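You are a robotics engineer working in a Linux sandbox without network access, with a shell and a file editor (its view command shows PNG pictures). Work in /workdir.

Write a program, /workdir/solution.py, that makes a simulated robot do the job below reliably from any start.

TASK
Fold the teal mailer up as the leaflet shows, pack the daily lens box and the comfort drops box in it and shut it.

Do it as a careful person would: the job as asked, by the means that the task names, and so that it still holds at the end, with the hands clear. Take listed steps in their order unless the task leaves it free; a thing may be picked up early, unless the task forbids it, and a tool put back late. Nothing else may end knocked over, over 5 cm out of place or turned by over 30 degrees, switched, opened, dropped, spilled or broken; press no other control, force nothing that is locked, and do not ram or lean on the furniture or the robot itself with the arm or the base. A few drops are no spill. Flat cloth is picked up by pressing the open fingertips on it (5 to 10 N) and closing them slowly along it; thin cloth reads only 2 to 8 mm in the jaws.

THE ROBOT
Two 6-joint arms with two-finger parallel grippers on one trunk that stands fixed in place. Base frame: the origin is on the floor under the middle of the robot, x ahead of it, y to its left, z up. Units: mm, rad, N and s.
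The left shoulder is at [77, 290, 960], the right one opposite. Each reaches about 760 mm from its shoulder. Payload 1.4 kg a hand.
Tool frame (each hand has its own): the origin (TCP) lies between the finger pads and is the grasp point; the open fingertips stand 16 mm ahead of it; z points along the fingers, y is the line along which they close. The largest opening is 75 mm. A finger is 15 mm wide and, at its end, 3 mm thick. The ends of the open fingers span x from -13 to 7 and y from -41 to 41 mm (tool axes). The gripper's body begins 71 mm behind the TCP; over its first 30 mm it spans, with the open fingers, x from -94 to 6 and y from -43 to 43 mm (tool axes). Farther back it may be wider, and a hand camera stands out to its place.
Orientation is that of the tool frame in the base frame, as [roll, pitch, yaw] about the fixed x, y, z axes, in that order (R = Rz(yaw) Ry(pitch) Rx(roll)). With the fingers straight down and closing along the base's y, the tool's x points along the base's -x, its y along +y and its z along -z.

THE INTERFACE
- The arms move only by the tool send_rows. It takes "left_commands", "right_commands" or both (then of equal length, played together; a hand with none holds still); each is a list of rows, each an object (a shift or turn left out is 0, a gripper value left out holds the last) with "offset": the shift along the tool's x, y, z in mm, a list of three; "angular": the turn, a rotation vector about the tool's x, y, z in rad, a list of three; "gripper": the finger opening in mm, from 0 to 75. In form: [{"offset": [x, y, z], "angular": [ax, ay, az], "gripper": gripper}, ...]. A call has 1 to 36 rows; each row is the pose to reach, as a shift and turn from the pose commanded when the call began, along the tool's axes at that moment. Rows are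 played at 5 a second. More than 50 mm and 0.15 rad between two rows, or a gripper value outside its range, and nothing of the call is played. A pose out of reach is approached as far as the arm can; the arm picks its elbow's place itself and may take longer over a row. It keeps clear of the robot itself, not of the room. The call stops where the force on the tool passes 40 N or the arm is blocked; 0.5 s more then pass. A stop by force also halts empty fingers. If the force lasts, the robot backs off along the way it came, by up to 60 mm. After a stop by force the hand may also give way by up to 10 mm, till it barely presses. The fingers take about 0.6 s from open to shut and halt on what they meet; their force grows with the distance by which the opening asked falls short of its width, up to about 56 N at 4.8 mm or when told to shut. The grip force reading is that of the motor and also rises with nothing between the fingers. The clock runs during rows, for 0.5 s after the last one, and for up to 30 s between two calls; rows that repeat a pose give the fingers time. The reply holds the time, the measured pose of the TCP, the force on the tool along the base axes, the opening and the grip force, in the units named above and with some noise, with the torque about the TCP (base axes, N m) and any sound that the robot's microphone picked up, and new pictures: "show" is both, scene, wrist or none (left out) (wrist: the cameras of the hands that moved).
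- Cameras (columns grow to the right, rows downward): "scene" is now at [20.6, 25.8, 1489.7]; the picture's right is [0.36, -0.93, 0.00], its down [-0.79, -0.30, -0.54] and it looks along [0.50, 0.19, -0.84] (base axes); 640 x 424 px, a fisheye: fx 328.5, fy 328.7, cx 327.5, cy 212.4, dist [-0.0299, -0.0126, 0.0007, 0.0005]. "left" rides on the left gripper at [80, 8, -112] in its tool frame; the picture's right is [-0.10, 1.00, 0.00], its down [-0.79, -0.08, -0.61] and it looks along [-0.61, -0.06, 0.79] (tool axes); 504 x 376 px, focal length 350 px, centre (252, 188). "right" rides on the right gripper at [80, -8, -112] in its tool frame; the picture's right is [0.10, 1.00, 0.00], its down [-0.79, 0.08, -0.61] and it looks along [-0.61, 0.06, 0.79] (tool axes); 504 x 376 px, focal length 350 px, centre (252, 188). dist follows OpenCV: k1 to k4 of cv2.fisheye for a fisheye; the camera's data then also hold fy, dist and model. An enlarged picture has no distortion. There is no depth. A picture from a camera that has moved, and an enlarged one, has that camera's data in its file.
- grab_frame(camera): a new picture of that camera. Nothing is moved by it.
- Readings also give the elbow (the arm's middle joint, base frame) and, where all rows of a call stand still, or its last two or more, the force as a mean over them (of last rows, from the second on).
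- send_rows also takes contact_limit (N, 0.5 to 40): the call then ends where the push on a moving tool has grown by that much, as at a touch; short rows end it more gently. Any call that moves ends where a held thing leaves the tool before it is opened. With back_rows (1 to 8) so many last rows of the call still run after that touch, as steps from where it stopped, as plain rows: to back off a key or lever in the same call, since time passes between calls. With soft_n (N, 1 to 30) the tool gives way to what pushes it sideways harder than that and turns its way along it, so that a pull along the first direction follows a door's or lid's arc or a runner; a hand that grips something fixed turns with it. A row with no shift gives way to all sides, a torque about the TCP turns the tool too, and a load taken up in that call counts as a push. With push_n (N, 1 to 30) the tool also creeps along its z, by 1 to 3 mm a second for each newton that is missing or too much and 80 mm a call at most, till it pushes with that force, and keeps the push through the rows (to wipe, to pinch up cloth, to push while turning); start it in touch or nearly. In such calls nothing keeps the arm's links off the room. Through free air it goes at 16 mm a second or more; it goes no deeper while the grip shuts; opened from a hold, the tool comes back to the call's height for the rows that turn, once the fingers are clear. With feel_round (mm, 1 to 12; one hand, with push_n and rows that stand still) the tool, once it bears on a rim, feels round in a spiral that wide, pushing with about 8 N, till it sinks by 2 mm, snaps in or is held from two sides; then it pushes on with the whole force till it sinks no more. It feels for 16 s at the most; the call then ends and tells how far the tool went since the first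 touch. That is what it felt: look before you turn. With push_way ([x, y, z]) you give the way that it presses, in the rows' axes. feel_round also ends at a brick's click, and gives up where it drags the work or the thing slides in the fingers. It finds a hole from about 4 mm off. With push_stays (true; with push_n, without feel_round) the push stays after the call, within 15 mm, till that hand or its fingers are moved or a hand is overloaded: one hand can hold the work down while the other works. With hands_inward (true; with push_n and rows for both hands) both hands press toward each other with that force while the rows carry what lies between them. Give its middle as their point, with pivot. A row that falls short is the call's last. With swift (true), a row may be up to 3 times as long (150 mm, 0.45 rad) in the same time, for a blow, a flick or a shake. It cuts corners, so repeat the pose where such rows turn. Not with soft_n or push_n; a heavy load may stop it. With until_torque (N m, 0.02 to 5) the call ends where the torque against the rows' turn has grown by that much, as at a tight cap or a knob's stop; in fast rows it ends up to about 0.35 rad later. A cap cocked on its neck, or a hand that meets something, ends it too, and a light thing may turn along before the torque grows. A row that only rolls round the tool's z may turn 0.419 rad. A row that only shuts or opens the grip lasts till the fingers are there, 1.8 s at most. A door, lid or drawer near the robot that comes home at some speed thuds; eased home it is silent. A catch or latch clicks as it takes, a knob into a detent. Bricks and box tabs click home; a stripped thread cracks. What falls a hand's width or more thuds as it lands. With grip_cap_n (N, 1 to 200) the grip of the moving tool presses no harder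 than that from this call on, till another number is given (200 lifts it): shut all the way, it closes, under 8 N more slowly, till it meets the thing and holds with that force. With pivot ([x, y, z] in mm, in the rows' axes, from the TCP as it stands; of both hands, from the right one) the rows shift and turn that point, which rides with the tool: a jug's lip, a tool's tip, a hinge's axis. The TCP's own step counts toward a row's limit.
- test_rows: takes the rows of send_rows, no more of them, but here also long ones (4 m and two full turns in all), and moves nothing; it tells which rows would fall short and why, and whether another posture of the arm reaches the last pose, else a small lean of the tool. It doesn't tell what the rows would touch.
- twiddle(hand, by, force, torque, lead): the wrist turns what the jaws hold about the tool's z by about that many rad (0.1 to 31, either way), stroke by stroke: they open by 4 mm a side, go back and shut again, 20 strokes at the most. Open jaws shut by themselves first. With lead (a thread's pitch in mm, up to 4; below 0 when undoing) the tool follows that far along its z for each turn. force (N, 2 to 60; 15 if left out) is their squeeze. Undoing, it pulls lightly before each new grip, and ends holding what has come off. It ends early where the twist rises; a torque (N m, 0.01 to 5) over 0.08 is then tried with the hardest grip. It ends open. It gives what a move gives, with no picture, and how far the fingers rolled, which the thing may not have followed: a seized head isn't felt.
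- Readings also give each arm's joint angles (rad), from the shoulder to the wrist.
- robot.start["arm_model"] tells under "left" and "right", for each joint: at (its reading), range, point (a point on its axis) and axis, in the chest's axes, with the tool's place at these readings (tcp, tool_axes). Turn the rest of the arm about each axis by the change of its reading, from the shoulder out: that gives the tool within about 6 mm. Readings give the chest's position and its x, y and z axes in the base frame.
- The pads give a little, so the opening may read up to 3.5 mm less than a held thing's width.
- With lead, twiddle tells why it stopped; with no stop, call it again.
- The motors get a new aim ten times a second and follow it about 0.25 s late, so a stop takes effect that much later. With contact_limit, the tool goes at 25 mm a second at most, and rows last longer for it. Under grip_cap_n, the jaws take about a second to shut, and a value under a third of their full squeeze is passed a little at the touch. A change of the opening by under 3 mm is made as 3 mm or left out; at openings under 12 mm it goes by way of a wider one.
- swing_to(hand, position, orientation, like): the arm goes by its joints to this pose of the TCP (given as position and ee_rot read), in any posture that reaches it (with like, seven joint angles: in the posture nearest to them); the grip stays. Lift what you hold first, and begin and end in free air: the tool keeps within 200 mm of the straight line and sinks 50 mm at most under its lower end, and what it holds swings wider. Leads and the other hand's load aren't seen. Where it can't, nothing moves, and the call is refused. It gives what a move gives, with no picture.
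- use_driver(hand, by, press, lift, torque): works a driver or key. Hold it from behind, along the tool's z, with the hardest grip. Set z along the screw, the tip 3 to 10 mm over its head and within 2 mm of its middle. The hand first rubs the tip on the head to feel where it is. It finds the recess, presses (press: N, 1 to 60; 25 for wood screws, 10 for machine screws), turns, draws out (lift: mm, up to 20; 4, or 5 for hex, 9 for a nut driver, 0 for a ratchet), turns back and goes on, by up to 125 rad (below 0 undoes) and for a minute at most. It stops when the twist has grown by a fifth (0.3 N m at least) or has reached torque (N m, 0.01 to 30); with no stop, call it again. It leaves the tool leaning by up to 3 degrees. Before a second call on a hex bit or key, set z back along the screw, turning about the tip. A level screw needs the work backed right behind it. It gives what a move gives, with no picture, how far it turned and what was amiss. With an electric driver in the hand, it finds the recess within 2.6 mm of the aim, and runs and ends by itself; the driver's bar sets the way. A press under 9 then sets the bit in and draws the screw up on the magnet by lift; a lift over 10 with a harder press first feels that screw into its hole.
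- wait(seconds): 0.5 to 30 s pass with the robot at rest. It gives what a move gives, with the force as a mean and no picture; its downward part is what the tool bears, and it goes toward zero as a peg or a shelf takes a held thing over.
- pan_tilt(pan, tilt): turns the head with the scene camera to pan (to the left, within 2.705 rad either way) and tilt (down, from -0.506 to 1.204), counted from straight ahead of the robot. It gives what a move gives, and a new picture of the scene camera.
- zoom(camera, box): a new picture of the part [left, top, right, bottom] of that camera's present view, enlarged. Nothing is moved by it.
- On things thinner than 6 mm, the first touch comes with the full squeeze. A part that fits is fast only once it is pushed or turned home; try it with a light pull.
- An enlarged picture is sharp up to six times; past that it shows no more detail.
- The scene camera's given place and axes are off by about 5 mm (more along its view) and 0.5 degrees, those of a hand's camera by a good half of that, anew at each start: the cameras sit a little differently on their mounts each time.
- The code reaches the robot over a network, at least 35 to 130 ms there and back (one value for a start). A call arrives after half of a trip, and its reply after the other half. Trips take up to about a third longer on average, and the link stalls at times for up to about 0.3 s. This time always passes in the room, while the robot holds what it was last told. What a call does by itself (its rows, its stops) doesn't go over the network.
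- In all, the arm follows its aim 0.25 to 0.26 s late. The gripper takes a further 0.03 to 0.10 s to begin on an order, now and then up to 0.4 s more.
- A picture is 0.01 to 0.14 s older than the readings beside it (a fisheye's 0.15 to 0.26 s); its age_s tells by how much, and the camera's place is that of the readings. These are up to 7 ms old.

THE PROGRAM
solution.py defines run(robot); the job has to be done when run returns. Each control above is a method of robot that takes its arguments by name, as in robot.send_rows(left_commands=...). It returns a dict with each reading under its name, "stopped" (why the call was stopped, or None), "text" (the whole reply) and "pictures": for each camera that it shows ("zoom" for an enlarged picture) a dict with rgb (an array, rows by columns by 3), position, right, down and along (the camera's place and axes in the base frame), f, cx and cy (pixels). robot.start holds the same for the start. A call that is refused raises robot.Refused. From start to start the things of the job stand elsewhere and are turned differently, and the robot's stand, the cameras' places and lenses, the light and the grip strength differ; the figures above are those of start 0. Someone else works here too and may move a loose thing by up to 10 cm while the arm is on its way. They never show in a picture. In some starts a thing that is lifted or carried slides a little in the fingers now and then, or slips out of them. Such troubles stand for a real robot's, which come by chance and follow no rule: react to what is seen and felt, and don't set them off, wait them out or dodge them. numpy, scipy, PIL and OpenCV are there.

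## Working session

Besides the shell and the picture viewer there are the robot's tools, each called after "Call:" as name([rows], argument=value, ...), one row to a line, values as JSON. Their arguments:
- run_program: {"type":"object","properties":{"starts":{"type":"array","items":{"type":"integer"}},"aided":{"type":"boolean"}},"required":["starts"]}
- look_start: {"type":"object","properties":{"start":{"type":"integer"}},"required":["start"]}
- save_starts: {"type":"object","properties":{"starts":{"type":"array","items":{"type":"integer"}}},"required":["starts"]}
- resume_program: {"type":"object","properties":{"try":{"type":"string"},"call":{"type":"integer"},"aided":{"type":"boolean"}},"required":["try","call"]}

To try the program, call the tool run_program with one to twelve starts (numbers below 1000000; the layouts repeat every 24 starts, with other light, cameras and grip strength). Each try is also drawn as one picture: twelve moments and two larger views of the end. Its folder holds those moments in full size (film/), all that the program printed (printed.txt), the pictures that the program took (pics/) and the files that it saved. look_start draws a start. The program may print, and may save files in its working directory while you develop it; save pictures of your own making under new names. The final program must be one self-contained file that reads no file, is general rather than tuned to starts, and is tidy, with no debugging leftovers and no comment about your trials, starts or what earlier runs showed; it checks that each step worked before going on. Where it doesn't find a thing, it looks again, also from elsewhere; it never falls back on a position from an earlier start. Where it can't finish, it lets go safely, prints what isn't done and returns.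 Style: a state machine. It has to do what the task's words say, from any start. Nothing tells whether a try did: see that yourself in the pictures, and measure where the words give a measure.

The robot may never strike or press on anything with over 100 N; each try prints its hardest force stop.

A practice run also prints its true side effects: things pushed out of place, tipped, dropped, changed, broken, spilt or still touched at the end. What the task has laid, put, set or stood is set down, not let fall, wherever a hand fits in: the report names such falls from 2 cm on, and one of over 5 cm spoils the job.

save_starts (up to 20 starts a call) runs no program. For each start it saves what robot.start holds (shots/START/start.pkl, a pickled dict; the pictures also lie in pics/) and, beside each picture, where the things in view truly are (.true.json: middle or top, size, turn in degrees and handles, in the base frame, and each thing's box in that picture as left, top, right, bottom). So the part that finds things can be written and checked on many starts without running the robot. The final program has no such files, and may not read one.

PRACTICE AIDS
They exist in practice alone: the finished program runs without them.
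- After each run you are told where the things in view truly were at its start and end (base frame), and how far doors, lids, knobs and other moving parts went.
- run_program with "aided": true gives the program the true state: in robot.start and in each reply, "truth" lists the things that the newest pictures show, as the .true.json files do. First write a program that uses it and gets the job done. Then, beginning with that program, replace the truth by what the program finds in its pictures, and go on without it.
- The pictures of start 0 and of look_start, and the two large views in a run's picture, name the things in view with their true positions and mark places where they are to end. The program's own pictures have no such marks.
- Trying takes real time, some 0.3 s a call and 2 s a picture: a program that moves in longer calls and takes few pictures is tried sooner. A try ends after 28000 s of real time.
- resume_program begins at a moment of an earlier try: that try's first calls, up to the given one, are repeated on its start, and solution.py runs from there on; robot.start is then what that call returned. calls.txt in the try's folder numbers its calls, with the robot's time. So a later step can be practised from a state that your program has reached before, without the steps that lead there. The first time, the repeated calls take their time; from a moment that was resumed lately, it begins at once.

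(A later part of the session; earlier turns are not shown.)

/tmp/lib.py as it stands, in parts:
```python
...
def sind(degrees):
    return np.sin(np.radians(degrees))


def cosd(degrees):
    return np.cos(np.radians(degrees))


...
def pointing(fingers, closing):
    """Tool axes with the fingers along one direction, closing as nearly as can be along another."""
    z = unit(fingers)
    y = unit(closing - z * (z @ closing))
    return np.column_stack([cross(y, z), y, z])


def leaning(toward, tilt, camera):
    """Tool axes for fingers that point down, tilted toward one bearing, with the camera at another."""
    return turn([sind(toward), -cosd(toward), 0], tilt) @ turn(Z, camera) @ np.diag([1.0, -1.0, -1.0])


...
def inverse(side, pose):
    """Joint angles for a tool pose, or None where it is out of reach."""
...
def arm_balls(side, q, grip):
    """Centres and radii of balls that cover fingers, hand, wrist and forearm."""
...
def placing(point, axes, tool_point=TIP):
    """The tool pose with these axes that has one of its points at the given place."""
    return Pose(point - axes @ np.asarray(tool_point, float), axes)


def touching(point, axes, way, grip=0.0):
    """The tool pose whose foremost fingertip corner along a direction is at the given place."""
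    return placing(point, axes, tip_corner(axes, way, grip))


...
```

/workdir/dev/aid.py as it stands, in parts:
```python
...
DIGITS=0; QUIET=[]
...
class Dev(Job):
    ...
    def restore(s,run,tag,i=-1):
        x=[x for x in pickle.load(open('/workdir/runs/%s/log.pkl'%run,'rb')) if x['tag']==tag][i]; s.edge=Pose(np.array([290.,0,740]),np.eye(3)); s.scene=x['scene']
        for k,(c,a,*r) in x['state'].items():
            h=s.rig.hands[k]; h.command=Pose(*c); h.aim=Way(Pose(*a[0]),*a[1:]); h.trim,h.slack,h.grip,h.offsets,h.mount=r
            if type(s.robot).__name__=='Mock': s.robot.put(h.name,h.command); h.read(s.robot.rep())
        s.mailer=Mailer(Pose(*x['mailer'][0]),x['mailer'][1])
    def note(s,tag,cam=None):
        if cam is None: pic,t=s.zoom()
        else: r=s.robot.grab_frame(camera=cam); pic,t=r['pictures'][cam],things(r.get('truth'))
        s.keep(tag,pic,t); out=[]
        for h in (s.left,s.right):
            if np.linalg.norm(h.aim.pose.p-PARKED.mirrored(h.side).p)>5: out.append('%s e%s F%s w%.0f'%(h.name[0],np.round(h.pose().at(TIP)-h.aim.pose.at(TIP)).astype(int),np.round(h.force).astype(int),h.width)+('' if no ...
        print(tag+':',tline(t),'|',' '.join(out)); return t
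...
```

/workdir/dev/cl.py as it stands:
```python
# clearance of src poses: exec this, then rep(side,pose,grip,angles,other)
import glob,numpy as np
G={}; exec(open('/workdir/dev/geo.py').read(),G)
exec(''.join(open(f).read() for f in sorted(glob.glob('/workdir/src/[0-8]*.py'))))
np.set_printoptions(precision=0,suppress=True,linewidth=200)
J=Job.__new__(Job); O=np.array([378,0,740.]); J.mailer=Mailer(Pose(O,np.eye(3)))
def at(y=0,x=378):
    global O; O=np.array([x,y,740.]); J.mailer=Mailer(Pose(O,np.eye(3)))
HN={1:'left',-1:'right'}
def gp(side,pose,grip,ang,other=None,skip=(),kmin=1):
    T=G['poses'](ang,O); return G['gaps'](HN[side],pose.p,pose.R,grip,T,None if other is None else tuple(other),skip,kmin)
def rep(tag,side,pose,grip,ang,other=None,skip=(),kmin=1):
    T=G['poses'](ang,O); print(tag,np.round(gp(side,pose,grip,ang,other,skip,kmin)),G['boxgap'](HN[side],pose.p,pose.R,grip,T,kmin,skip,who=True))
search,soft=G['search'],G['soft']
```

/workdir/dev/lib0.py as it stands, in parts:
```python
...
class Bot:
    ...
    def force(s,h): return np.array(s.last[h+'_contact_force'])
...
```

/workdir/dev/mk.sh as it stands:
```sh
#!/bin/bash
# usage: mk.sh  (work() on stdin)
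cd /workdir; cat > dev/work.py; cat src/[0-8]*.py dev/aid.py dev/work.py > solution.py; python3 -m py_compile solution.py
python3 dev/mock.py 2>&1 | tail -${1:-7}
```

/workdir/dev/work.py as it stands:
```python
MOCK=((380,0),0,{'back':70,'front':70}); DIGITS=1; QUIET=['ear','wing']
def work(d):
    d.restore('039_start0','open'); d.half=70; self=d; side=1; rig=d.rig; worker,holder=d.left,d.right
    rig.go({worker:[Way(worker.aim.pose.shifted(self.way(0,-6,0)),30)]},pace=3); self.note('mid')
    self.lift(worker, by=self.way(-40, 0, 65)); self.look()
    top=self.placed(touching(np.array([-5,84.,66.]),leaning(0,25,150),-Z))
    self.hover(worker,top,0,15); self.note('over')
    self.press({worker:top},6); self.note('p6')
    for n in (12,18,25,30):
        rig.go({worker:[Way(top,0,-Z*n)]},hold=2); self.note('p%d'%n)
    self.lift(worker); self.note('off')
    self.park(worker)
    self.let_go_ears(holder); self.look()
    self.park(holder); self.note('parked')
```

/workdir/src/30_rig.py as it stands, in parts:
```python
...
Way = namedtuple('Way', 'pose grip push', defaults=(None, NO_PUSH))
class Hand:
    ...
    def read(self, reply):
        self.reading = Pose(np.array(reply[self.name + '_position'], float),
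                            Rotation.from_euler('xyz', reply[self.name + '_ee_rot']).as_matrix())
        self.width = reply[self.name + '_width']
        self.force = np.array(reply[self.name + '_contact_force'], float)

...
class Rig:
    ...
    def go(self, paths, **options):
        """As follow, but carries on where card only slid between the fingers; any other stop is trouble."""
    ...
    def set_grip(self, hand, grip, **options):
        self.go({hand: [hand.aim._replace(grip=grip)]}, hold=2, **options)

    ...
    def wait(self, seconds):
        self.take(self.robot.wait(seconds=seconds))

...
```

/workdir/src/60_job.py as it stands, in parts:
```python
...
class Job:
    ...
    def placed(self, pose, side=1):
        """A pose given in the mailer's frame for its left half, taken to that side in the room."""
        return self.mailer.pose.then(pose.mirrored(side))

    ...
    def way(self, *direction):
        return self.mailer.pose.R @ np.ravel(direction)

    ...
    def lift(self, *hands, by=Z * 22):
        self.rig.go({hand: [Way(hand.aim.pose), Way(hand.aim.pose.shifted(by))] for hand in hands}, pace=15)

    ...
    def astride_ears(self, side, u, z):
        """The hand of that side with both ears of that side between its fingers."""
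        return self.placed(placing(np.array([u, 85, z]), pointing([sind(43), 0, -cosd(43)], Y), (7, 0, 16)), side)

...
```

```bash
cd /workdir; dev/mk.sh <<'E'
MOCK=((380,0),0,{'back':70,'front':70}); DIGITS=1; QUIET=['ear','wing']
def work(d):
    d.restore('039_start0','250'); d.half=70; self=d; side=1; rig=d.rig; worker,holder=d.left,d.right
    low=self.placed(placing(np.array([-8,85,12.]),pointing([sind(35),0,-cosd(35)],Y),(7,0,16)))
    rig.go({worker:[Way(low,worker.grip)]},pace=3); self.note('moved')
    for cap in (20,30,40,200):
        rig.set_grip(worker,0,grip_cap_n=cap); self.note('cap%d'%cap); print(rig.reply['left_grasp_force'])
    for cap in (12,6,3):
        rig.set_grip(worker,0,grip_cap_n=cap); rig.wait(0.5); self.note('cap%d'%cap); print(rig.reply['left_grasp_force'])
    rig.set_grip(worker,30,grip_cap_n=200); self.note('open')
    self.lift(worker, by=self.way(-40, 0, 65)); self.note('off')
E
```

```text
mock ok 35 calls 12 s; cpu 0.5
```

Call:
resume_program(try="runs/039_start0", call=463, aided=true)

```text
start 0: the program ran to its end; ended at 474 s after 33 calls; force stops 0; side effects: order mailer right front ear is still touched; order mailer right back ear is still touched; picture: runs/044_start0/film.png
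truly, at the start (base frame, mm): teal mailer middle [461.0, -58.0, 741.0], turned -86.0 degrees; daily lens box middle [450.0, 282.0, 750.0], turned 140.0 degrees; teal mailer inside top [465.0, -57.0, 743.0], turned -86.0 degrees; comfort drops box middle [468.0, -362.0, 749.0], turned -164.0 degrees; teal mailer left front ear middle [370.0, 45.0, 741.0], turned to -0.0 degrees (shut 90.0, open 0.0); teal mailer left inner wall middle [448.0, 131.0, 741.0], turned to 0.0 degrees (shut 90.0, open 0.0); teal mailer left wall top middle [450.0, 97.0, 741.0], turned to 0.0 degrees (shut 90.0, open 0.0); teal mailer left outer wall middle [453.0, 62.0, 741.0], turned to -0.0 degrees (shut 90.0, open 0.0); teal mailer front wall middle [376.0, -63.0, 741.0], turned to 0.0 degrees (shut 90.0, open 0.0); teal mailer left back ear middle [537.0, 56.0, 741.0], turned to 0.0 degrees (shut 90.0, open 0.0); mailing box middle [617.0, -518.0, 770.0], turned 155.0 degrees; teal mailer back wall middle [546.0, -52.0, 741.0], turned to -0.0 degrees (shut 90.0, open 0.0); teal mailer right front ear middle [384.0, -172.0, 741.0], turned to -0.0 degrees (shut 90.0, open 0.0); teal mailer left lid wing middle [623.0, 53.0, 741.0], turned to 0.0 degrees (shut 90.0, open 0.0); teal mailer right inner wall middle [473.0, -246.0, 741.0], turned to 0.0 degrees (shut 90.0, open 0.0); teal mailer right outer wall middle [469.0, -177.0, 741.0], turned to -0.0 degrees (shut 90.0, open 0.0)
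truly, at the end (base frame, mm): teal mailer middle [382.0, -9.0, 742.0], turned -89.0 degrees; daily lens box middle [450.0, 282.0, 750.0], turned 140.0 degrees; teal mailer inside top [386.0, -9.0, 743.0], turned -89.0 degrees; teal mailer right back ear middle [413.0, -93.0, 771.0], turned to 90.5 degrees (shut 90.0, open 0.0); teal mailer right front ear middle [349.0, -94.0, 774.0], turned to 90.7 degrees (shut 90.0, open 0.0); teal mailer right outer wall middle [384.0, -129.0, 742.0], turned to 0.1 degrees (shut 90.0, open 0.0); teal mailer left inner wall middle [381.0, 87.0, 805.0], turned to 64.7 degrees (shut 90.0, open 0.0); teal mailer left front ear middle [347.0, 77.0, 774.0], turned to 87.4 degrees (shut 90.0, open 0.0); teal mailer right wall top middle [384.0, -164.0, 742.0], turned to -0.2 degrees (shut 90.0, open 0.0); teal mailer left wall top middle [380.0, 118.0, 795.0], turned to 49.7 degrees (shut 90.0, open 0.0); teal mailer left outer wall middle [381.0, 99.0, 766.0], turned to 51.9 degrees (shut 90.0, open 0.0); teal mailer back wall middle [435.0, -8.0, 773.0], turned to 91.3 degrees (shut 90.0, open 0.0); teal mailer front wall middle [324.0, -10.0, 772.0], turned to 83.0 degrees (shut 90.0, open 0.0); teal mailer right inner wall middle [385.0, -198.0, 742.0], turned to 0.2 degrees (shut 90.0, open 0.0); teal mailer left lid wing middle [432.0, 92.0, 857.0], turned to 1.3 degrees (shut 90.0, open 0.0); teal mailer right lid wing middle [435.0, -108.0, 857.0], turned to 0.0 degrees (shut 90.0, open 0.0)
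truly, parts that move: teal mailer left front ear turns from 90 (shut) to 0 (open) degrees: -0 at the start, -0 to 90.6 on the way, 87.4 at the end; teal mailer left inner wall turns from 90 (shut) to 0 (open) degrees: 0 at the start, 0 to 110.6 on the way, 64.7 at the end; teal mailer left wall top turns from 90 (shut) to 0 (open) degrees: 0 at the start, 0 to 85.9 on the way, 49.7 at the end; teal mailer left outer wall turns from 90 (shut) to 0 (open) degrees: -0 at the start, -0 to 90.1 on the way, 51.9 at the end; teal mailer front wall turns from 90 (shut) to 0 (open) degrees: 0 at the start, 0 to 83 on the way, 83 at the end; teal mailer left back ear turns from 90 (shut) to 0 (open) degrees: 0 at the start, 0 to 0 on the way, 0 at the end; teal mailer back wall turns from 90 (shut) to 0 (open) degrees: -0 at the start, -0 to 91.3 on the way, 91.3 at the end; teal mailer right front ear turns from 90 (shut) to 0 (open) degrees: -0 at the start, -0 to 90.7 on the way, 90.7 at the end
moved: M(382,-9,741) y1 t0 Li=77.3 Lo=90.0 Lt=85.8 back=91.2 front=83.0 | l e[ 2 -5  2] F[-1 -1  3] w30 r e[1 0 1] F[-3 -2 25] w2 P[  0   0 -14]
cap20: M(382,-9,741) y1 t0 Li=82.1 Lo=89.8 Lt=83.6 back=91.2 front=83.0 | l e[ 3 -6  1] F[0 0 4] w21 r e[1 0 1] F[-3 -2 24] w2 P[  0   0 -14]
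15.6
cap30: M(382,-9,741) y1 t0 Li=87.1 Lo=89.7 Lt=80.4 back=91.3 front=83.0 | l e[ 2 -6  1] F[0 0 5] w20 r e[1 0 1] F[-2 -2 25] w2 P[  0   0 -14]
27.0
cap40: M(382,-9,741) y1 t0 Li=102.4 Lo=90.0 Lt=71.0 back=91.3 front=83.0 | l e[ 2 -4  1] F[-4  3  7] w15 r e[1 0 1] F[-2 -2 25] w2 P[  0   0 -14]
25.7
cap200: M(382,-9,741) y1 t0 Li=110.6 Lo=90.0 Lt=69.4 back=91.3 front=83.0 | l e[ 2 -1  1] F[-1  1  5] w8 r e[1 0 1] F[-3 -3 26] w2 P[  0   0 -14]
56.2
cap12: M(382,-9,741) y1 t0 Li=110.6 Lo=90.0 Lt=69.4 back=91.3 front=83.0 | l e[ 2 -1  1] F[0 1 4] w9 r e[1 0 1] F[-2 -2 25] w2 P[  0   0 -14]
14.2
cap6: M(382,-9,741) y1 t0 Li=110.4 Lo=90.0 Lt=69.6 back=91.3 front=83.0 | l e[ 2 -1  1] F[-1  1  4] w9 r e[1 0 1] F[-3 -1 25] w2 P[  0   0 -14]
6.8
cap3: M(382,-9,741) y1 t0 Li=110.4 Lo=90.0 Lt=69.7 back=91.3 front=83.0 | l e[ 2 -1  1] F[-1  0  4] w9 r e[1 0 1] F[-2 -2 25] w2 P[  0   0 -14]
6.5
open: M(382,-9,742) y1 t0 Li=101.4 Lo=89.1 Lt=66.1 back=91.3 front=83.0 | l e[ 2 -2  1] F[0 0 2] w30 r e[1 0 1] F[-4 -2 28] w2 P[  0   0 -14]
off: M(382,-9,742) y1 t0 Li=64.7 Lo=51.9 Lt=49.7 back=91.3 front=83.0 | l e[ 1 -1 -2] F[ 1 -1 -2] w30 r e[1 0 1] F[-3 -2 25] w2 P[  0   0 -14]
```

```bash
cd /workdir
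cat > dev/t20.py <<'E'
exec(open('/workdir/dev/cl.py').read())
ANG={'B':91.3,'F':84,'Lf':90,'Lb':90,'Rf':90,'Rb':90,'Lo':90,'Lt':70,'Li':110}
def wk(u,z,lean): return J.placed(placing(np.array([u,85,z]),pointing([sind(lean),0,-cosd(lean)],Y),(7,0,16)))
def hp(u,to,ti,ca): return J.placed(touching(np.array([u,82.,68.5]),leaning(to,ti,ca),-Z))
def mine(a,b,ga,gb):
    A=arm_balls(1,inverse(1,a),ga); B=arm_balls(-1,inverse(-1,b),gb)
    return (np.linalg.norm(A[0][:,None]-B[0],axis=2)-A[1][:,None]-B[1]).min()
def ev(x,show=False):
    a,b=wk(*x[:3]),hp(*x[3:])
    if inverse(1,a) is None or inverse(-1,b) is None: return -200
    g1=gp(1,a,10,ANG,None,('Lo','Lt','Li','Lf','Lb'),0); g2=gp(-1,b,0,ANG,a,('Lo','Lt','Li','Lf','Lb'),0); g3=gp(-1,b,0,ANG,None,(),1)
    v=[g1[0],g1[1],g1[2],g1[3]+8,g2[0],g2[1],g2[3]+3,g2[4],g3[3]+3,mine(a,b,10,0),(16-x[1])*3+20,(45-x[3])*2+10,(60-x[5])+10]
    if show: print(np.round(x),np.round(v))
    return soft(v,3)
for y in (0,):
  at(y)
  for x0 in ([-10,13,42,30,70,40,90],[-10,13,42,30,70,45,200],[-10,13,42,30,70,45,270],[-10,13,42,30,70,45,150],[-10,13,42,30,70,45,320]):
    x,b=search(ev,x0,[5,2,4,5,10,6,15],350); ev(x,True)
E
time python3 dev/t20.py
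```

```text
[-10.  17.  42.  34.  96.  39. 210.] [ 55.  78.  49.  14.  60. 188.   2.  21.   2.  21.  16.  32.  31.]
[-37.  14.  57.  19.  75.  17. 272.] [ 36.  26.  37.   9.  51. 196.   7.  31.   7.  31.  27.  62.  53.]
[-12.   9.  60.  26.  67.  21. 269.] [ 39.  20.  31.   9.  62. 200.   6.  16.   6.  16.  40.  49.  49.]
[-35.  15.  60.  -1.  40.  12. 255.] [ 34.  17.  36.   9.  42. 175.  19.  19.  19.  19.  23. 103.  58.]
[-35.  16.  61.  31.  60.  55. 260.] [ 34.  14.  37.   9.  80. 133.  15.  16.  15.  16.  21.  37.  15.]
real	0m40.801s
user	0m39.859s
sys	0m0.251s
```

```bash
cd /workdir; cat > dev/t21.py <<'E'
exec(open('/workdir/dev/t20.py').read().split("def ev")[0])
import sys
SK=('Lo','Lt','Li','Lf','Lb')
def ev(x,a,show=False):
    b=hp(*x)
    if inverse(-1,b) is None: return -200
    g2=gp(-1,b,0,ANG,a,SK,0); g3=gp(-1,b,0,ANG,None,(),1)
    v=[g2[0],g2[1],g2[3]+8,g2[4],g3[3]+8,(45-x[0])*2+10,(62-x[2])+20]
    if show: print('   ',np.round(x),np.round(v),G['boxgap']('right',b.p,b.R,0,G['poses'](ANG,O),0,SK,who=True))
    return soft(v,3)
W=[(-8,12,35),(-14,13,38),(-5,13,45),(-22,30,42),(-25,38,50)]
for w in W[int(sys.argv[1])::2]:
    a=wk(*w); print(w,np.round(gp(1,a,10,ANG,None,SK,0)))
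    for x0 in ([30,70,40,210],[30,60,55,260],[25,60,30,280],[30,75,50,170]):
        x,b=search(lambda x:ev(x,a),x0,[5,10,6,15],250); ev(x,a,True)
E
python3 dev/t21.py 0 > /tmp/a & python3 dev/t21.py 1 > /tmp/b; wait; cat /tmp/a /tmp/b
```

```text
(-8, 12, 35) [64. 77. 47.  9. 99.]
    [ 35.  57.  67. 150.] [ 44. 112.   7.  15.   7.  29.  15.] ('lid', -1)
    [ 35. 105.  41. 212.] [ 42. 203.   7.  16.   7.  30.  41.] ('Lw', -1)
    [ 38.  93.  33. 192.] [ 53. 178.   7.  14.   7.  25.  49.] ('Lw', -1)
    [ 26.  42.  72. 133.] [21. 59. 10.  8. 10. 48. 10.] ('lid', 2)
(-5, 13, 45) [53. 86. 43.  4. 99.]
    [ 17.  57.  68. 163.] [41. 98.  8. 10.  8. 66. 14.] ('T', 0)
    [ 31. 110.  47. 222.] [ 40. 201.   7.  24.   7.  38.  35.] ('lid', -1)
    [ 31. 103.  30. 223.] [ 32. 197.   7.  19.   7.  38.  52.] ('Lw', -1)
    [ 25.  58.  65. 154.] [ 49. 104.   7.  14.   7.  49.  17.] ('lid', -1)
(-25, 38, 50) [45. 65. 66.  2. 99.]
    [ 34.  50.  34. 195.] [ 90. 131.   7.  13.   7.  31.  48.] ('Lw', -1)
    [ 37.  55.  65. 165.] [ 55. 115.   7.  14.   8.  26.  17.] ('lid', -1)
    [ 28.  91.  17. 214.] [ 15. 182.   7.  30.   7.  43.  65.] ('Lw', -1)
    [  8.  49.  71. 156.] [27. 65. 14. 14. 14. 83. 11.] ('lid', 6)
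(-14, 13, 38) [59. 74. 47.  5. 99.]
    [ 19.  62.  69. 165.] [ 43. 105.   8.  13.   8.  62.  13.] ('lid', 0)
    [ 42.  90.  21. 217.] [ 22. 189.   7.  18.   7.  17.  61.] ('Lw', -1)
    [ 38. 104.  38. 184.] [ 50. 184.   8.  16.   8.  24.  44.] ('lid', 0)
    [ 15.  46.  69. 140.] [28. 63. 11.  8. 11. 69. 13.] ('F', 3)
(-22, 30, 42) [53. 61. 62.  5. 99.]
    [ 15.  63.  65. 166.] [ 55. 102.   9.  17.   9.  69.  17.] ('lid', 1)
    [ 16.  51.  69. 131.] [26. 67. 11. 11. 11. 68. 13.] ('lid', 3)
    [ 28.  91.  17. 214.] [ 15. 182.   7.  21.   7.  43.  65.] ('Lw', -1)
    [ 23.  48.  70. 124.] [22. 64. 11. 14. 11. 54. 12.] ('lid', 3)
```

```bash
cd /workdir; python3 - <<'E'
import glob,cv2,numpy as np
fs=['runs/005_start0/pics/%03d_zoom.png'%i for i in (5,9,14,22,27,31)]
ims=[(255*(cv2.resize(cv2.imread(f),(560,560))/255.)**0.45).astype(np.uint8) for f in fs]
cv2.imwrite('pics/s.png',np.vstack([np.hstack(ims[i:i+3]) for i in range(0,len(ims),3)]))
E
```

```text
(no output)
```

View /workdir/pics/s.png

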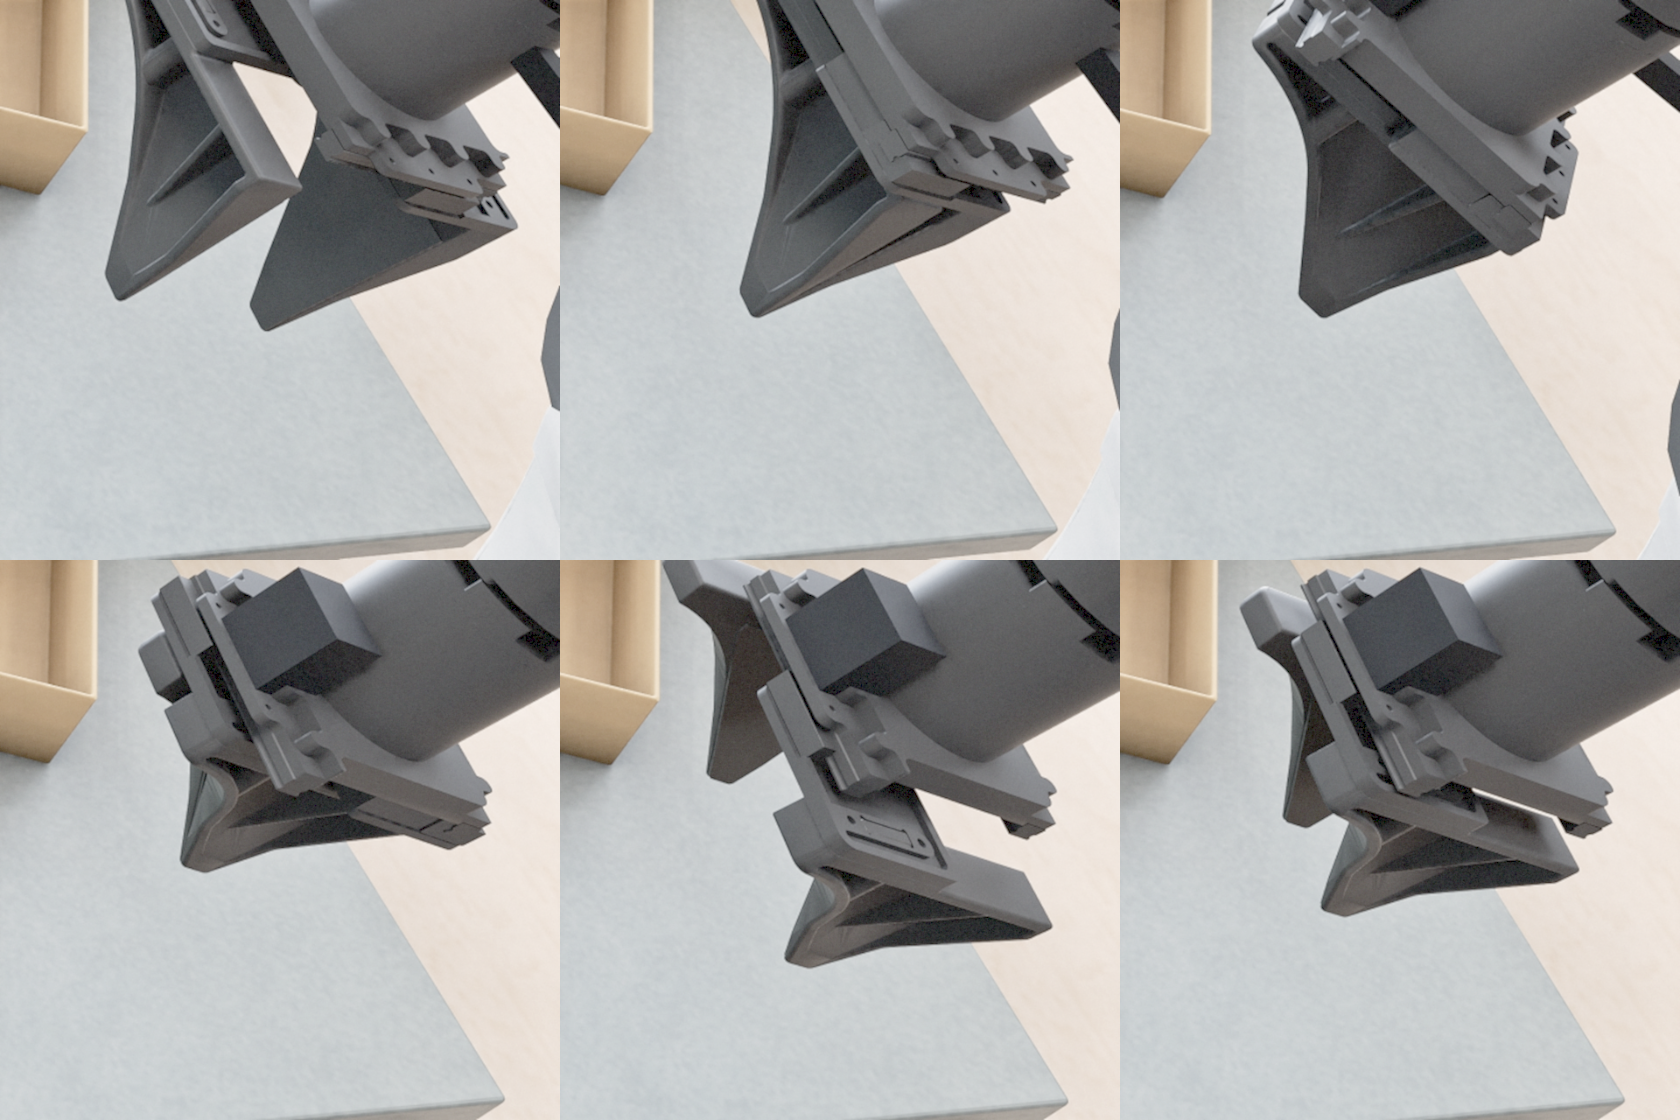

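```bash
cd /workdir; python3 - <<'E'
exec(open('/workdir/dev/t20.py').read().split("def ev")[0])
for y in (-60,0,60):
  at(y)
  for w in [(-12,22,35),(5,20,44),(20,16,52),(22,10,52),(25,14,56)]:
    a=wk(*w); print(y,w,np.round(gp(1,a,30,ANG,None,('Lo','Lt','Li','Lf','Lb'),0)),G['boxgap']('left',a.p,a.R,30,G['poses'](ANG,O),0,('Lo','Lt','Li','Lf','Lb'),who=True), round(mine(a,J.astride_ears(-1,8,3),30,2)))
E
dev/mk.sh <<'E'
MOCK=((380,0),0,{'back':70,'front':70}); DIGITS=1; QUIET=['ear','wing']
def work(d):
    d.restore('039_start0','250'); d.half=70; self=d; side=1; rig=d.rig; worker,holder=d.left,d.right
    low=lambda u,z,a: self.placed(placing(np.array([u,85,z]),pointing([sind(a),0,-cosd(a)],Y),(7,0,16)))
    rig.go({worker:[Way(low(5,22,44),34),Way(low(20,20,52),34)]},pace=4); self.note('leaned')
    rig.go({worker:[Way(low(20,13,52))]},pace=3); self.note('moved')
    rig.set_grip(worker,0); rig.wait(1); self.note('shut')
    rig.set_grip(worker,0,grip_cap_n=10); self.note('cap')
    for z,n in ((12,12),(10,18),(8,24),(6,29)):
        rig.go({worker:[Way(low(20,z,52),0,-Z*n)]},pace=1.5,hold=2); self.note('z%d'%z)
    rig.go({worker:[Way(low(20,13,52))]},pace=3)
    rig.set_grip(worker,30,grip_cap_n=200); self.note('open')
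    self.lift(worker, by=self.way(-45, 0, 65)); self.note('off')
E
```

```text
-60 (-12, 22, 35) [81. 68. 57. 15. 99.] ('F', 15) 29
-60 (5, 20, 44) [74. 90. 51. 16. 99.] ('F', 16) 30
-60 (20, 16, 52) [69. 82. 42. 13. 99.] ('F', 13) 34
-60 (22, 10, 52) [69. 80. 36.  7. 99.] ('base', 7) 34
-60 (25, 14, 56) [66. 68. 38.  7. 99.] ('F', 7) 37
0 (-12, 22, 35) [63. 68. 57. 15. 99.] ('F', 15) 28
0 (5, 20, 44) [57. 90. 51. 16. 99.] ('F', 16) 29
0 (20, 16, 52) [52. 75. 42. 13. 99.] ('F', 13) 31
0 (22, 10, 52) [52. 73. 36.  7. 99.] ('base', 7) 31
0 (25, 14, 56) [49. 61. 38.  7. 99.] ('F', 7) 34
60 (-12, 22, 35) [49. 68. 57. 15. 99.] ('F', 15) 32
60 (5, 20, 44) [42. 90. 51. 16. 99.] ('F', 16) 31
60 (20, 16, 52) [37. 69. 42. 13. 99.] ('F', 13) 32
60 (22, 10, 52) [38. 66. 36.  7. 99.] ('base', 7) 32
60 (25, 14, 56) [35. 54. 38.  7. 99.] ('F', 7) 34
mock ok 35 calls 15 s; cpu 0.4
```

Call:
resume_program(try="runs/039_start0", call=463, aided=true)

```text
start 0: the program ran to its end; ended at 467 s after 22 calls; force stops 1, the hardest at 48 N; side effects: order mailer right front ear is still touched; order mailer right back ear is still touched; order mailer left side is still touched; order mailer left inner is still touched; order mailer left roll is still touched; picture: runs/045_start0/film.png
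truly, at the start (base frame, mm): teal mailer middle [461.0, -58.0, 741.0], turned -86.0 degrees; daily lens box middle [450.0, 282.0, 750.0], turned 140.0 degrees; teal mailer inside top [465.0, -57.0, 743.0], turned -86.0 degrees; comfort drops box middle [468.0, -362.0, 749.0], turned -164.0 degrees; teal mailer left front ear middle [370.0, 45.0, 741.0], turned to -0.0 degrees (shut 90.0, open 0.0); teal mailer left inner wall middle [448.0, 131.0, 741.0], turned to 0.0 degrees (shut 90.0, open 0.0); teal mailer left wall top middle [450.0, 97.0, 741.0], turned to 0.0 degrees (shut 90.0, open 0.0); teal mailer left outer wall middle [453.0, 62.0, 741.0], turned to -0.0 degrees (shut 90.0, open 0.0); teal mailer front wall middle [376.0, -63.0, 741.0], turned to 0.0 degrees (shut 90.0, open 0.0); teal mailer left back ear middle [537.0, 56.0, 741.0], turned to 0.0 degrees (shut 90.0, open 0.0); mailing box middle [617.0, -518.0, 770.0], turned 155.0 degrees; teal mailer back wall middle [546.0, -52.0, 741.0], turned to -0.0 degrees (shut 90.0, open 0.0); teal mailer right front ear middle [384.0, -172.0, 741.0], turned to -0.0 degrees (shut 90.0, open 0.0); teal mailer left lid wing middle [623.0, 53.0, 741.0], turned to 0.0 degrees (shut 90.0, open 0.0); teal mailer right inner wall middle [473.0, -246.0, 741.0], turned to 0.0 degrees (shut 90.0, open 0.0); teal mailer right outer wall middle [469.0, -177.0, 741.0], turned to -0.0 degrees (shut 90.0, open 0.0)
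truly, at the end (base frame, mm): teal mailer middle [382.0, -9.0, 742.0], turned -89.0 degrees; daily lens box middle [450.0, 282.0, 750.0], turned 140.0 degrees; teal mailer inside top [386.0, -9.0, 743.0], turned -89.0 degrees; teal mailer left inner wall middle [381.0, 67.0, 776.0], turned to 87.0 degrees (shut 90.0, open 0.0); teal mailer left outer wall middle [381.0, 80.0, 773.0], turned to 89.5 degrees (shut 90.0, open 0.0); teal mailer right back ear middle [413.0, -93.0, 771.0], turned to 90.6 degrees (shut 90.0, open 0.0); teal mailer left wall top middle [381.0, 77.0, 805.0], turned to 80.6 degrees (shut 90.0, open 0.0); teal mailer right front ear middle [349.0, -94.0, 774.0], turned to 90.7 degrees (shut 90.0, open 0.0); teal mailer right outer wall middle [384.0, -129.0, 742.0], turned to 0.0 degrees (shut 90.0, open 0.0); teal mailer left front ear middle [347.0, 76.0, 774.0], turned to 89.4 degrees (shut 90.0, open 0.0); teal mailer right wall top middle [384.0, -164.0, 742.0], turned to -0.2 degrees (shut 90.0, open 0.0); teal mailer back wall middle [435.0, -8.0, 773.0], turned to 91.2 degrees (shut 90.0, open 0.0); teal mailer left lid wing middle [432.0, 92.0, 857.0], turned to 1.3 degrees (shut 90.0, open 0.0); teal mailer front wall middle [324.0, -9.0, 772.0], turned to 83.0 degrees (shut 90.0, open 0.0); teal mailer right inner wall middle [385.0, -198.0, 742.0], turned to 0.2 degrees (shut 90.0, open 0.0); teal mailer right lid wing middle [435.0, -108.0, 857.0], turned to 0.0 degrees (shut 90.0, open 0.0)
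truly, parts that move: teal mailer left front ear turns from 90 (shut) to 0 (open) degrees: -0 at the start, -0 to 90.6 on the way, 89.4 at the end; teal mailer left inner wall turns from 90 (shut) to 0 (open) degrees: 0 at the start, 0 to 87.4 on the way, 87 at the end; teal mailer left wall top turns from 90 (shut) to 0 (open) degrees: 0 at the start, 0 to 85.9 on the way, 80.6 at the end; teal mailer left outer wall turns from 90 (shut) to 0 (open) degrees: -0 at the start, -0 to 90.1 on the way, 89.5 at the end; teal mailer front wall turns from 90 (shut) to 0 (open) degrees: 0 at the start, 0 to 83 on the way, 83 at the end; teal mailer left back ear turns from 90 (shut) to 0 (open) degrees: 0 at the start, 0 to 0 on the way, 0 at the end; teal mailer back wall turns from 90 (shut) to 0 (open) degrees: -0 at the start, -0 to 91.2 on the way, 91.2 at the end; teal mailer right front ear turns from 90 (shut) to 0 (open) degrees: -0 at the start, -0 to 90.7 on the way, 90.7 at the end
leaned: M(382,-9,742) y1 t0 Li=75.1 Lo=89.9 Lt=85.0 back=91.2 front=83.0 | l e[-3 -4 -3] F[ 0 -1  2] w34 r e[1 0 1] F[-3 -2 25] w2 P[  0   0 -14]
moved: M(382,-9,741) y1 t0 Li=75.1 Lo=89.9 Lt=84.9 back=91.2 front=83.0 | l e[ 1 -5  3] F[-4  0 10] w34 r e[1 0 1] F[-2 -2 25] w2 P[  0   0 -14]
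shut: M(382,-9,742) y1 t0 Li=86.8 Lo=89.9 Lt=80.5 back=91.2 front=83.0 | l e[ 1 -5  4] F[-4  4 17] w19 r e[1 0 1] F[-2 -2 24] w2 P[  0   0 -14]
cap: M(382,-9,741) y1 t0 Li=87.4 Lo=89.8 Lt=80.1 back=91.2 front=83.0 | l e[ 2 -5  3] F[-5  3 18] w19 r e[1 0 1] F[-3 -2 25] w2 P[  0   0 -14]
z12: M(382,-9,741) y1 t0 Li=87.2 Lo=89.7 Lt=80.3 back=91.2 front=83.0 | l e[ 0 -7  2] F[-4  4 27] w19 P[  0   0 -12] r e[1 0 1] F[-1 -1 24] w2 P[  0   0 -14]
z10: M(382,-9,741) y1 t0 Li=87.1 Lo=89.7 Lt=80.4 back=91.2 front=83.0 | l e[ 0 -6  3] F[-4  2 37] w19 P[  0   0 -18] r e[1 0 1] F[-2 -3 25] w2 P[  0   0 -14]
SOUND ['stops so far: 1, the hardest at 48 N']
STOP stopped in row 3 (left hand): the force on the tool passed its limit a
ERR [('work', 975), ('go', 420)] Trouble('a move was stopped: stopped in row 3 (left hand): the force on the tool passed its limit at 48 N (the readings are from after the stop); the commanded pose is now the measured one')
err: M(382,-9,742) y1 t0 Li=87.0 Lo=89.5 Lt=80.6 back=91.2 front=83.0 | l e[0 0 0] F[-5  3 21] w19 r e[0 0 0] F[-2  0 11] w2
```

```bash
cd /workdir; dev/mk.sh <<'E'
MOCK=((380,0),0,{'back':70,'front':70}); DIGITS=1; QUIET=['ear','wing']
def work(d):
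    d.restore('039_start0','250'); d.half=70; self=d; side=1; rig=d.rig; worker,holder=d.left,d.right
    low=lambda u,z,a: self.placed(placing(np.array([u,85,z]),pointing([sind(a),0,-cosd(a)],Y),(7,0,16)))
    rig.go({worker:[Way(low(16,22,43),34),Way(low(16,14,43))]},pace=4); self.note('moved')
    rig.set_grip(worker,0); rig.wait(1); self.note('shut')
    rig.set_grip(worker,0,grip_cap_n=10); self.note('cap')
    rig.go({worker:[Way(low(18,17,47)),Way(low(21,20,52))]},pace=2,hold=1); self.note('lean')
    for z in range(18,5,-2):
        rig.go({worker:[Way(low(21,z,52),0,-Z*8)]},pace=1.5,hold=2); self.note('z%d'%z)
        if worker.force[2]>31 or 'click' in rig.reply['text']: break
    rig.go({worker:[Way(low(21,19,52))]},pace=3)
    rig.set_grip(worker,30,grip_cap_n=200); self.note('open')
    self.lift(worker, by=self.way(-45, 0, 65)); self.note('off')
E
```

```text
mock ok 44 calls 20 s; cpu 0.5
```

Call:
resume_program(try="runs/039_start0", call=463, aided=true)

```text
start 0: the program ran to its end; ended at 471 s after 27 calls; force stops 0; side effects: order mailer right front ear is still touched; order mailer right back ear is still touched; picture: runs/046_start0/film.png
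truly, at the start (base frame, mm): teal mailer middle [461.0, -58.0, 741.0], turned -86.0 degrees; daily lens box middle [450.0, 282.0, 750.0], turned 140.0 degrees; teal mailer inside top [465.0, -57.0, 743.0], turned -86.0 degrees; comfort drops box middle [468.0, -362.0, 749.0], turned -164.0 degrees; teal mailer left front ear middle [370.0, 45.0, 741.0], turned to -0.0 degrees (shut 90.0, open 0.0); teal mailer left inner wall middle [448.0, 131.0, 741.0], turned to 0.0 degrees (shut 90.0, open 0.0); teal mailer left wall top middle [450.0, 97.0, 741.0], turned to 0.0 degrees (shut 90.0, open 0.0); teal mailer left outer wall middle [453.0, 62.0, 741.0], turned to -0.0 degrees (shut 90.0, open 0.0); teal mailer front wall middle [376.0, -63.0, 741.0], turned to 0.0 degrees (shut 90.0, open 0.0); teal mailer left back ear middle [537.0, 56.0, 741.0], turned to 0.0 degrees (shut 90.0, open 0.0); mailing box middle [617.0, -518.0, 770.0], turned 155.0 degrees; teal mailer back wall middle [546.0, -52.0, 741.0], turned to -0.0 degrees (shut 90.0, open 0.0); teal mailer right front ear middle [384.0, -172.0, 741.0], turned to -0.0 degrees (shut 90.0, open 0.0); teal mailer left lid wing middle [623.0, 53.0, 741.0], turned to 0.0 degrees (shut 90.0, open 0.0); teal mailer right inner wall middle [473.0, -246.0, 741.0], turned to 0.0 degrees (shut 90.0, open 0.0); teal mailer right outer wall middle [469.0, -177.0, 741.0], turned to -0.0 degrees (shut 90.0, open 0.0)
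truly, at the end (base frame, mm): teal mailer middle [382.0, -8.0, 742.0], turned -89.0 degrees; daily lens box middle [450.0, 282.0, 750.0], turned 140.0 degrees; teal mailer inside top [386.0, -8.0, 743.0], turned -89.0 degrees; teal mailer right back ear middle [413.0, -92.0, 771.0], turned to 90.8 degrees (shut 90.0, open 0.0); teal mailer right front ear middle [350.0, -93.0, 774.0], turned to 90.9 degrees (shut 90.0, open 0.0); teal mailer right outer wall middle [384.0, -128.0, 742.0], turned to 0.2 degrees (shut 90.0, open 0.0); teal mailer left wall top middle [380.0, 77.0, 805.0], turned to 81.3 degrees (shut 90.0, open 0.0); teal mailer left front ear middle [346.0, 76.0, 774.0], turned to 89.5 degrees (shut 90.0, open 0.0); teal mailer left inner wall middle [380.0, 73.0, 775.0], turned to 98.1 degrees (shut 90.0, open 0.0); teal mailer right wall top middle [385.0, -163.0, 742.0], turned to -0.2 degrees (shut 90.0, open 0.0); teal mailer left outer wall middle [380.0, 80.0, 773.0], turned to 89.6 degrees (shut 90.0, open 0.0); teal mailer left lid wing middle [431.0, 93.0, 857.0], turned to 1.3 degrees (shut 90.0, open 0.0); teal mailer back wall middle [435.0, -7.0, 773.0], turned to 91.3 degrees (shut 90.0, open 0.0); teal mailer front wall middle [324.0, -9.0, 773.0], turned to 83.0 degrees (shut 90.0, open 0.0); teal mailer right inner wall middle [386.0, -197.0, 742.0], turned to 0.2 degrees (shut 90.0, open 0.0); teal mailer right lid wing middle [436.0, -107.0, 857.0], turned to 0.0 degrees (shut 90.0, open 0.0)
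truly, parts that move: teal mailer left front ear turns from 90 (shut) to 0 (open) degrees: -0 at the start, -0 to 90.5 on the way, 89.5 at the end; teal mailer left inner wall turns from 90 (shut) to 0 (open) degrees: 0 at the start, 0 to 111.1 on the way, 98.1 at the end; teal mailer left wall top turns from 90 (shut) to 0 (open) degrees: 0 at the start, 0 to 85.9 on the way, 81.3 at the end; teal mailer left outer wall turns from 90 (shut) to 0 (open) degrees: -0 at the start, -0 to 90.1 on the way, 89.6 at the end; teal mailer front wall turns from 90 (shut) to 0 (open) degrees: 0 at the start, 0 to 83 on the way, 83 at the end; teal mailer left back ear turns from 90 (shut) to 0 (open) degrees: 0 at the start, 0 to 0 on the way, 0 at the end; teal mailer back wall turns from 90 (shut) to 0 (open) degrees: -0 at the start, -0 to 91.3 on the way, 91.3 at the end; teal mailer right front ear turns from 90 (shut) to 0 (open) degrees: -0 at the start, -0 to 90.9 on the way, 90.9 at the end
moved: M(382,-9,741) y1 t0 Li=75.2 Lo=89.9 Lt=85.2 back=91.2 front=83.0 | l e[ 1 -5  1] F[-1 -1  3] w34 r e[1 0 1] F[-3 -2 25] w2 P[  0   0 -14]
shut: M(382,-9,741) y1 t0 Li=111.0 Lo=90.0 Lt=69.0 back=91.2 front=83.0 | l e[ 2 -1  0] F[ 0 -1  3] w8 r e[1 0 1] F[-2 -2 24] w2 P[  0   0 -14]
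cap: M(382,-9,741) y1 t0 Li=111.0 Lo=90.0 Lt=69.0 back=91.2 front=83.0 | l e[ 2 -1  0] F[-2  1  2] w9 r e[1 0 1] F[-2 -1 24] w2 P[  0   0 -14]
lean: M(381,-8,742) y1 t0 Li=110.4 Lo=90.0 Lt=69.7 back=91.2 front=83.0 | l e[-4 -2 -4] F[ 4 -1  4] w9 r e[1 0 1] F[-3 -1 24] w2 P[  0   0 -14]
z18: M(381,-8,742) y1 t0 Li=104.7 Lo=89.8 Lt=75.5 back=91.2 front=83.0 | l e[-3 -4 -2] F[ 0  0 19] w9 P[ 0  0 -8] r e[1 0 1] F[-1 -2 25] w2 P[  0   0 -14]
SOUND ['heard: click, click']
z16: M(381,-8,742) y1 t0 Li=98.6 Lo=89.7 Lt=81.8 back=91.2 front=83.0 | l e[-2 -3 -1] F[-2  0 27] w9 P[ 0  0 -8] r e[1 0 1] F[-3 -2 26] w2 P[  0   0 -14]
open: M(382,-8,742) y1 t0 Li=98.1 Lo=89.7 Lt=81.9 back=91.2 front=83.0 | l e[ 1 -1  0] F[ 0  0 -2] w30 r e[1 0 1] F[-1 -1 24] w2 P[  0   0 -14]
off: M(382,-8,742) y1 t0 Li=98.1 Lo=89.6 Lt=81.3 back=91.3 front=83.0 | l e[ 2 -3  1] F[ 2 -2 -2] w30 r e[1 0 1] F[-2 -1 25] w2 P[  0   0 -14]
```

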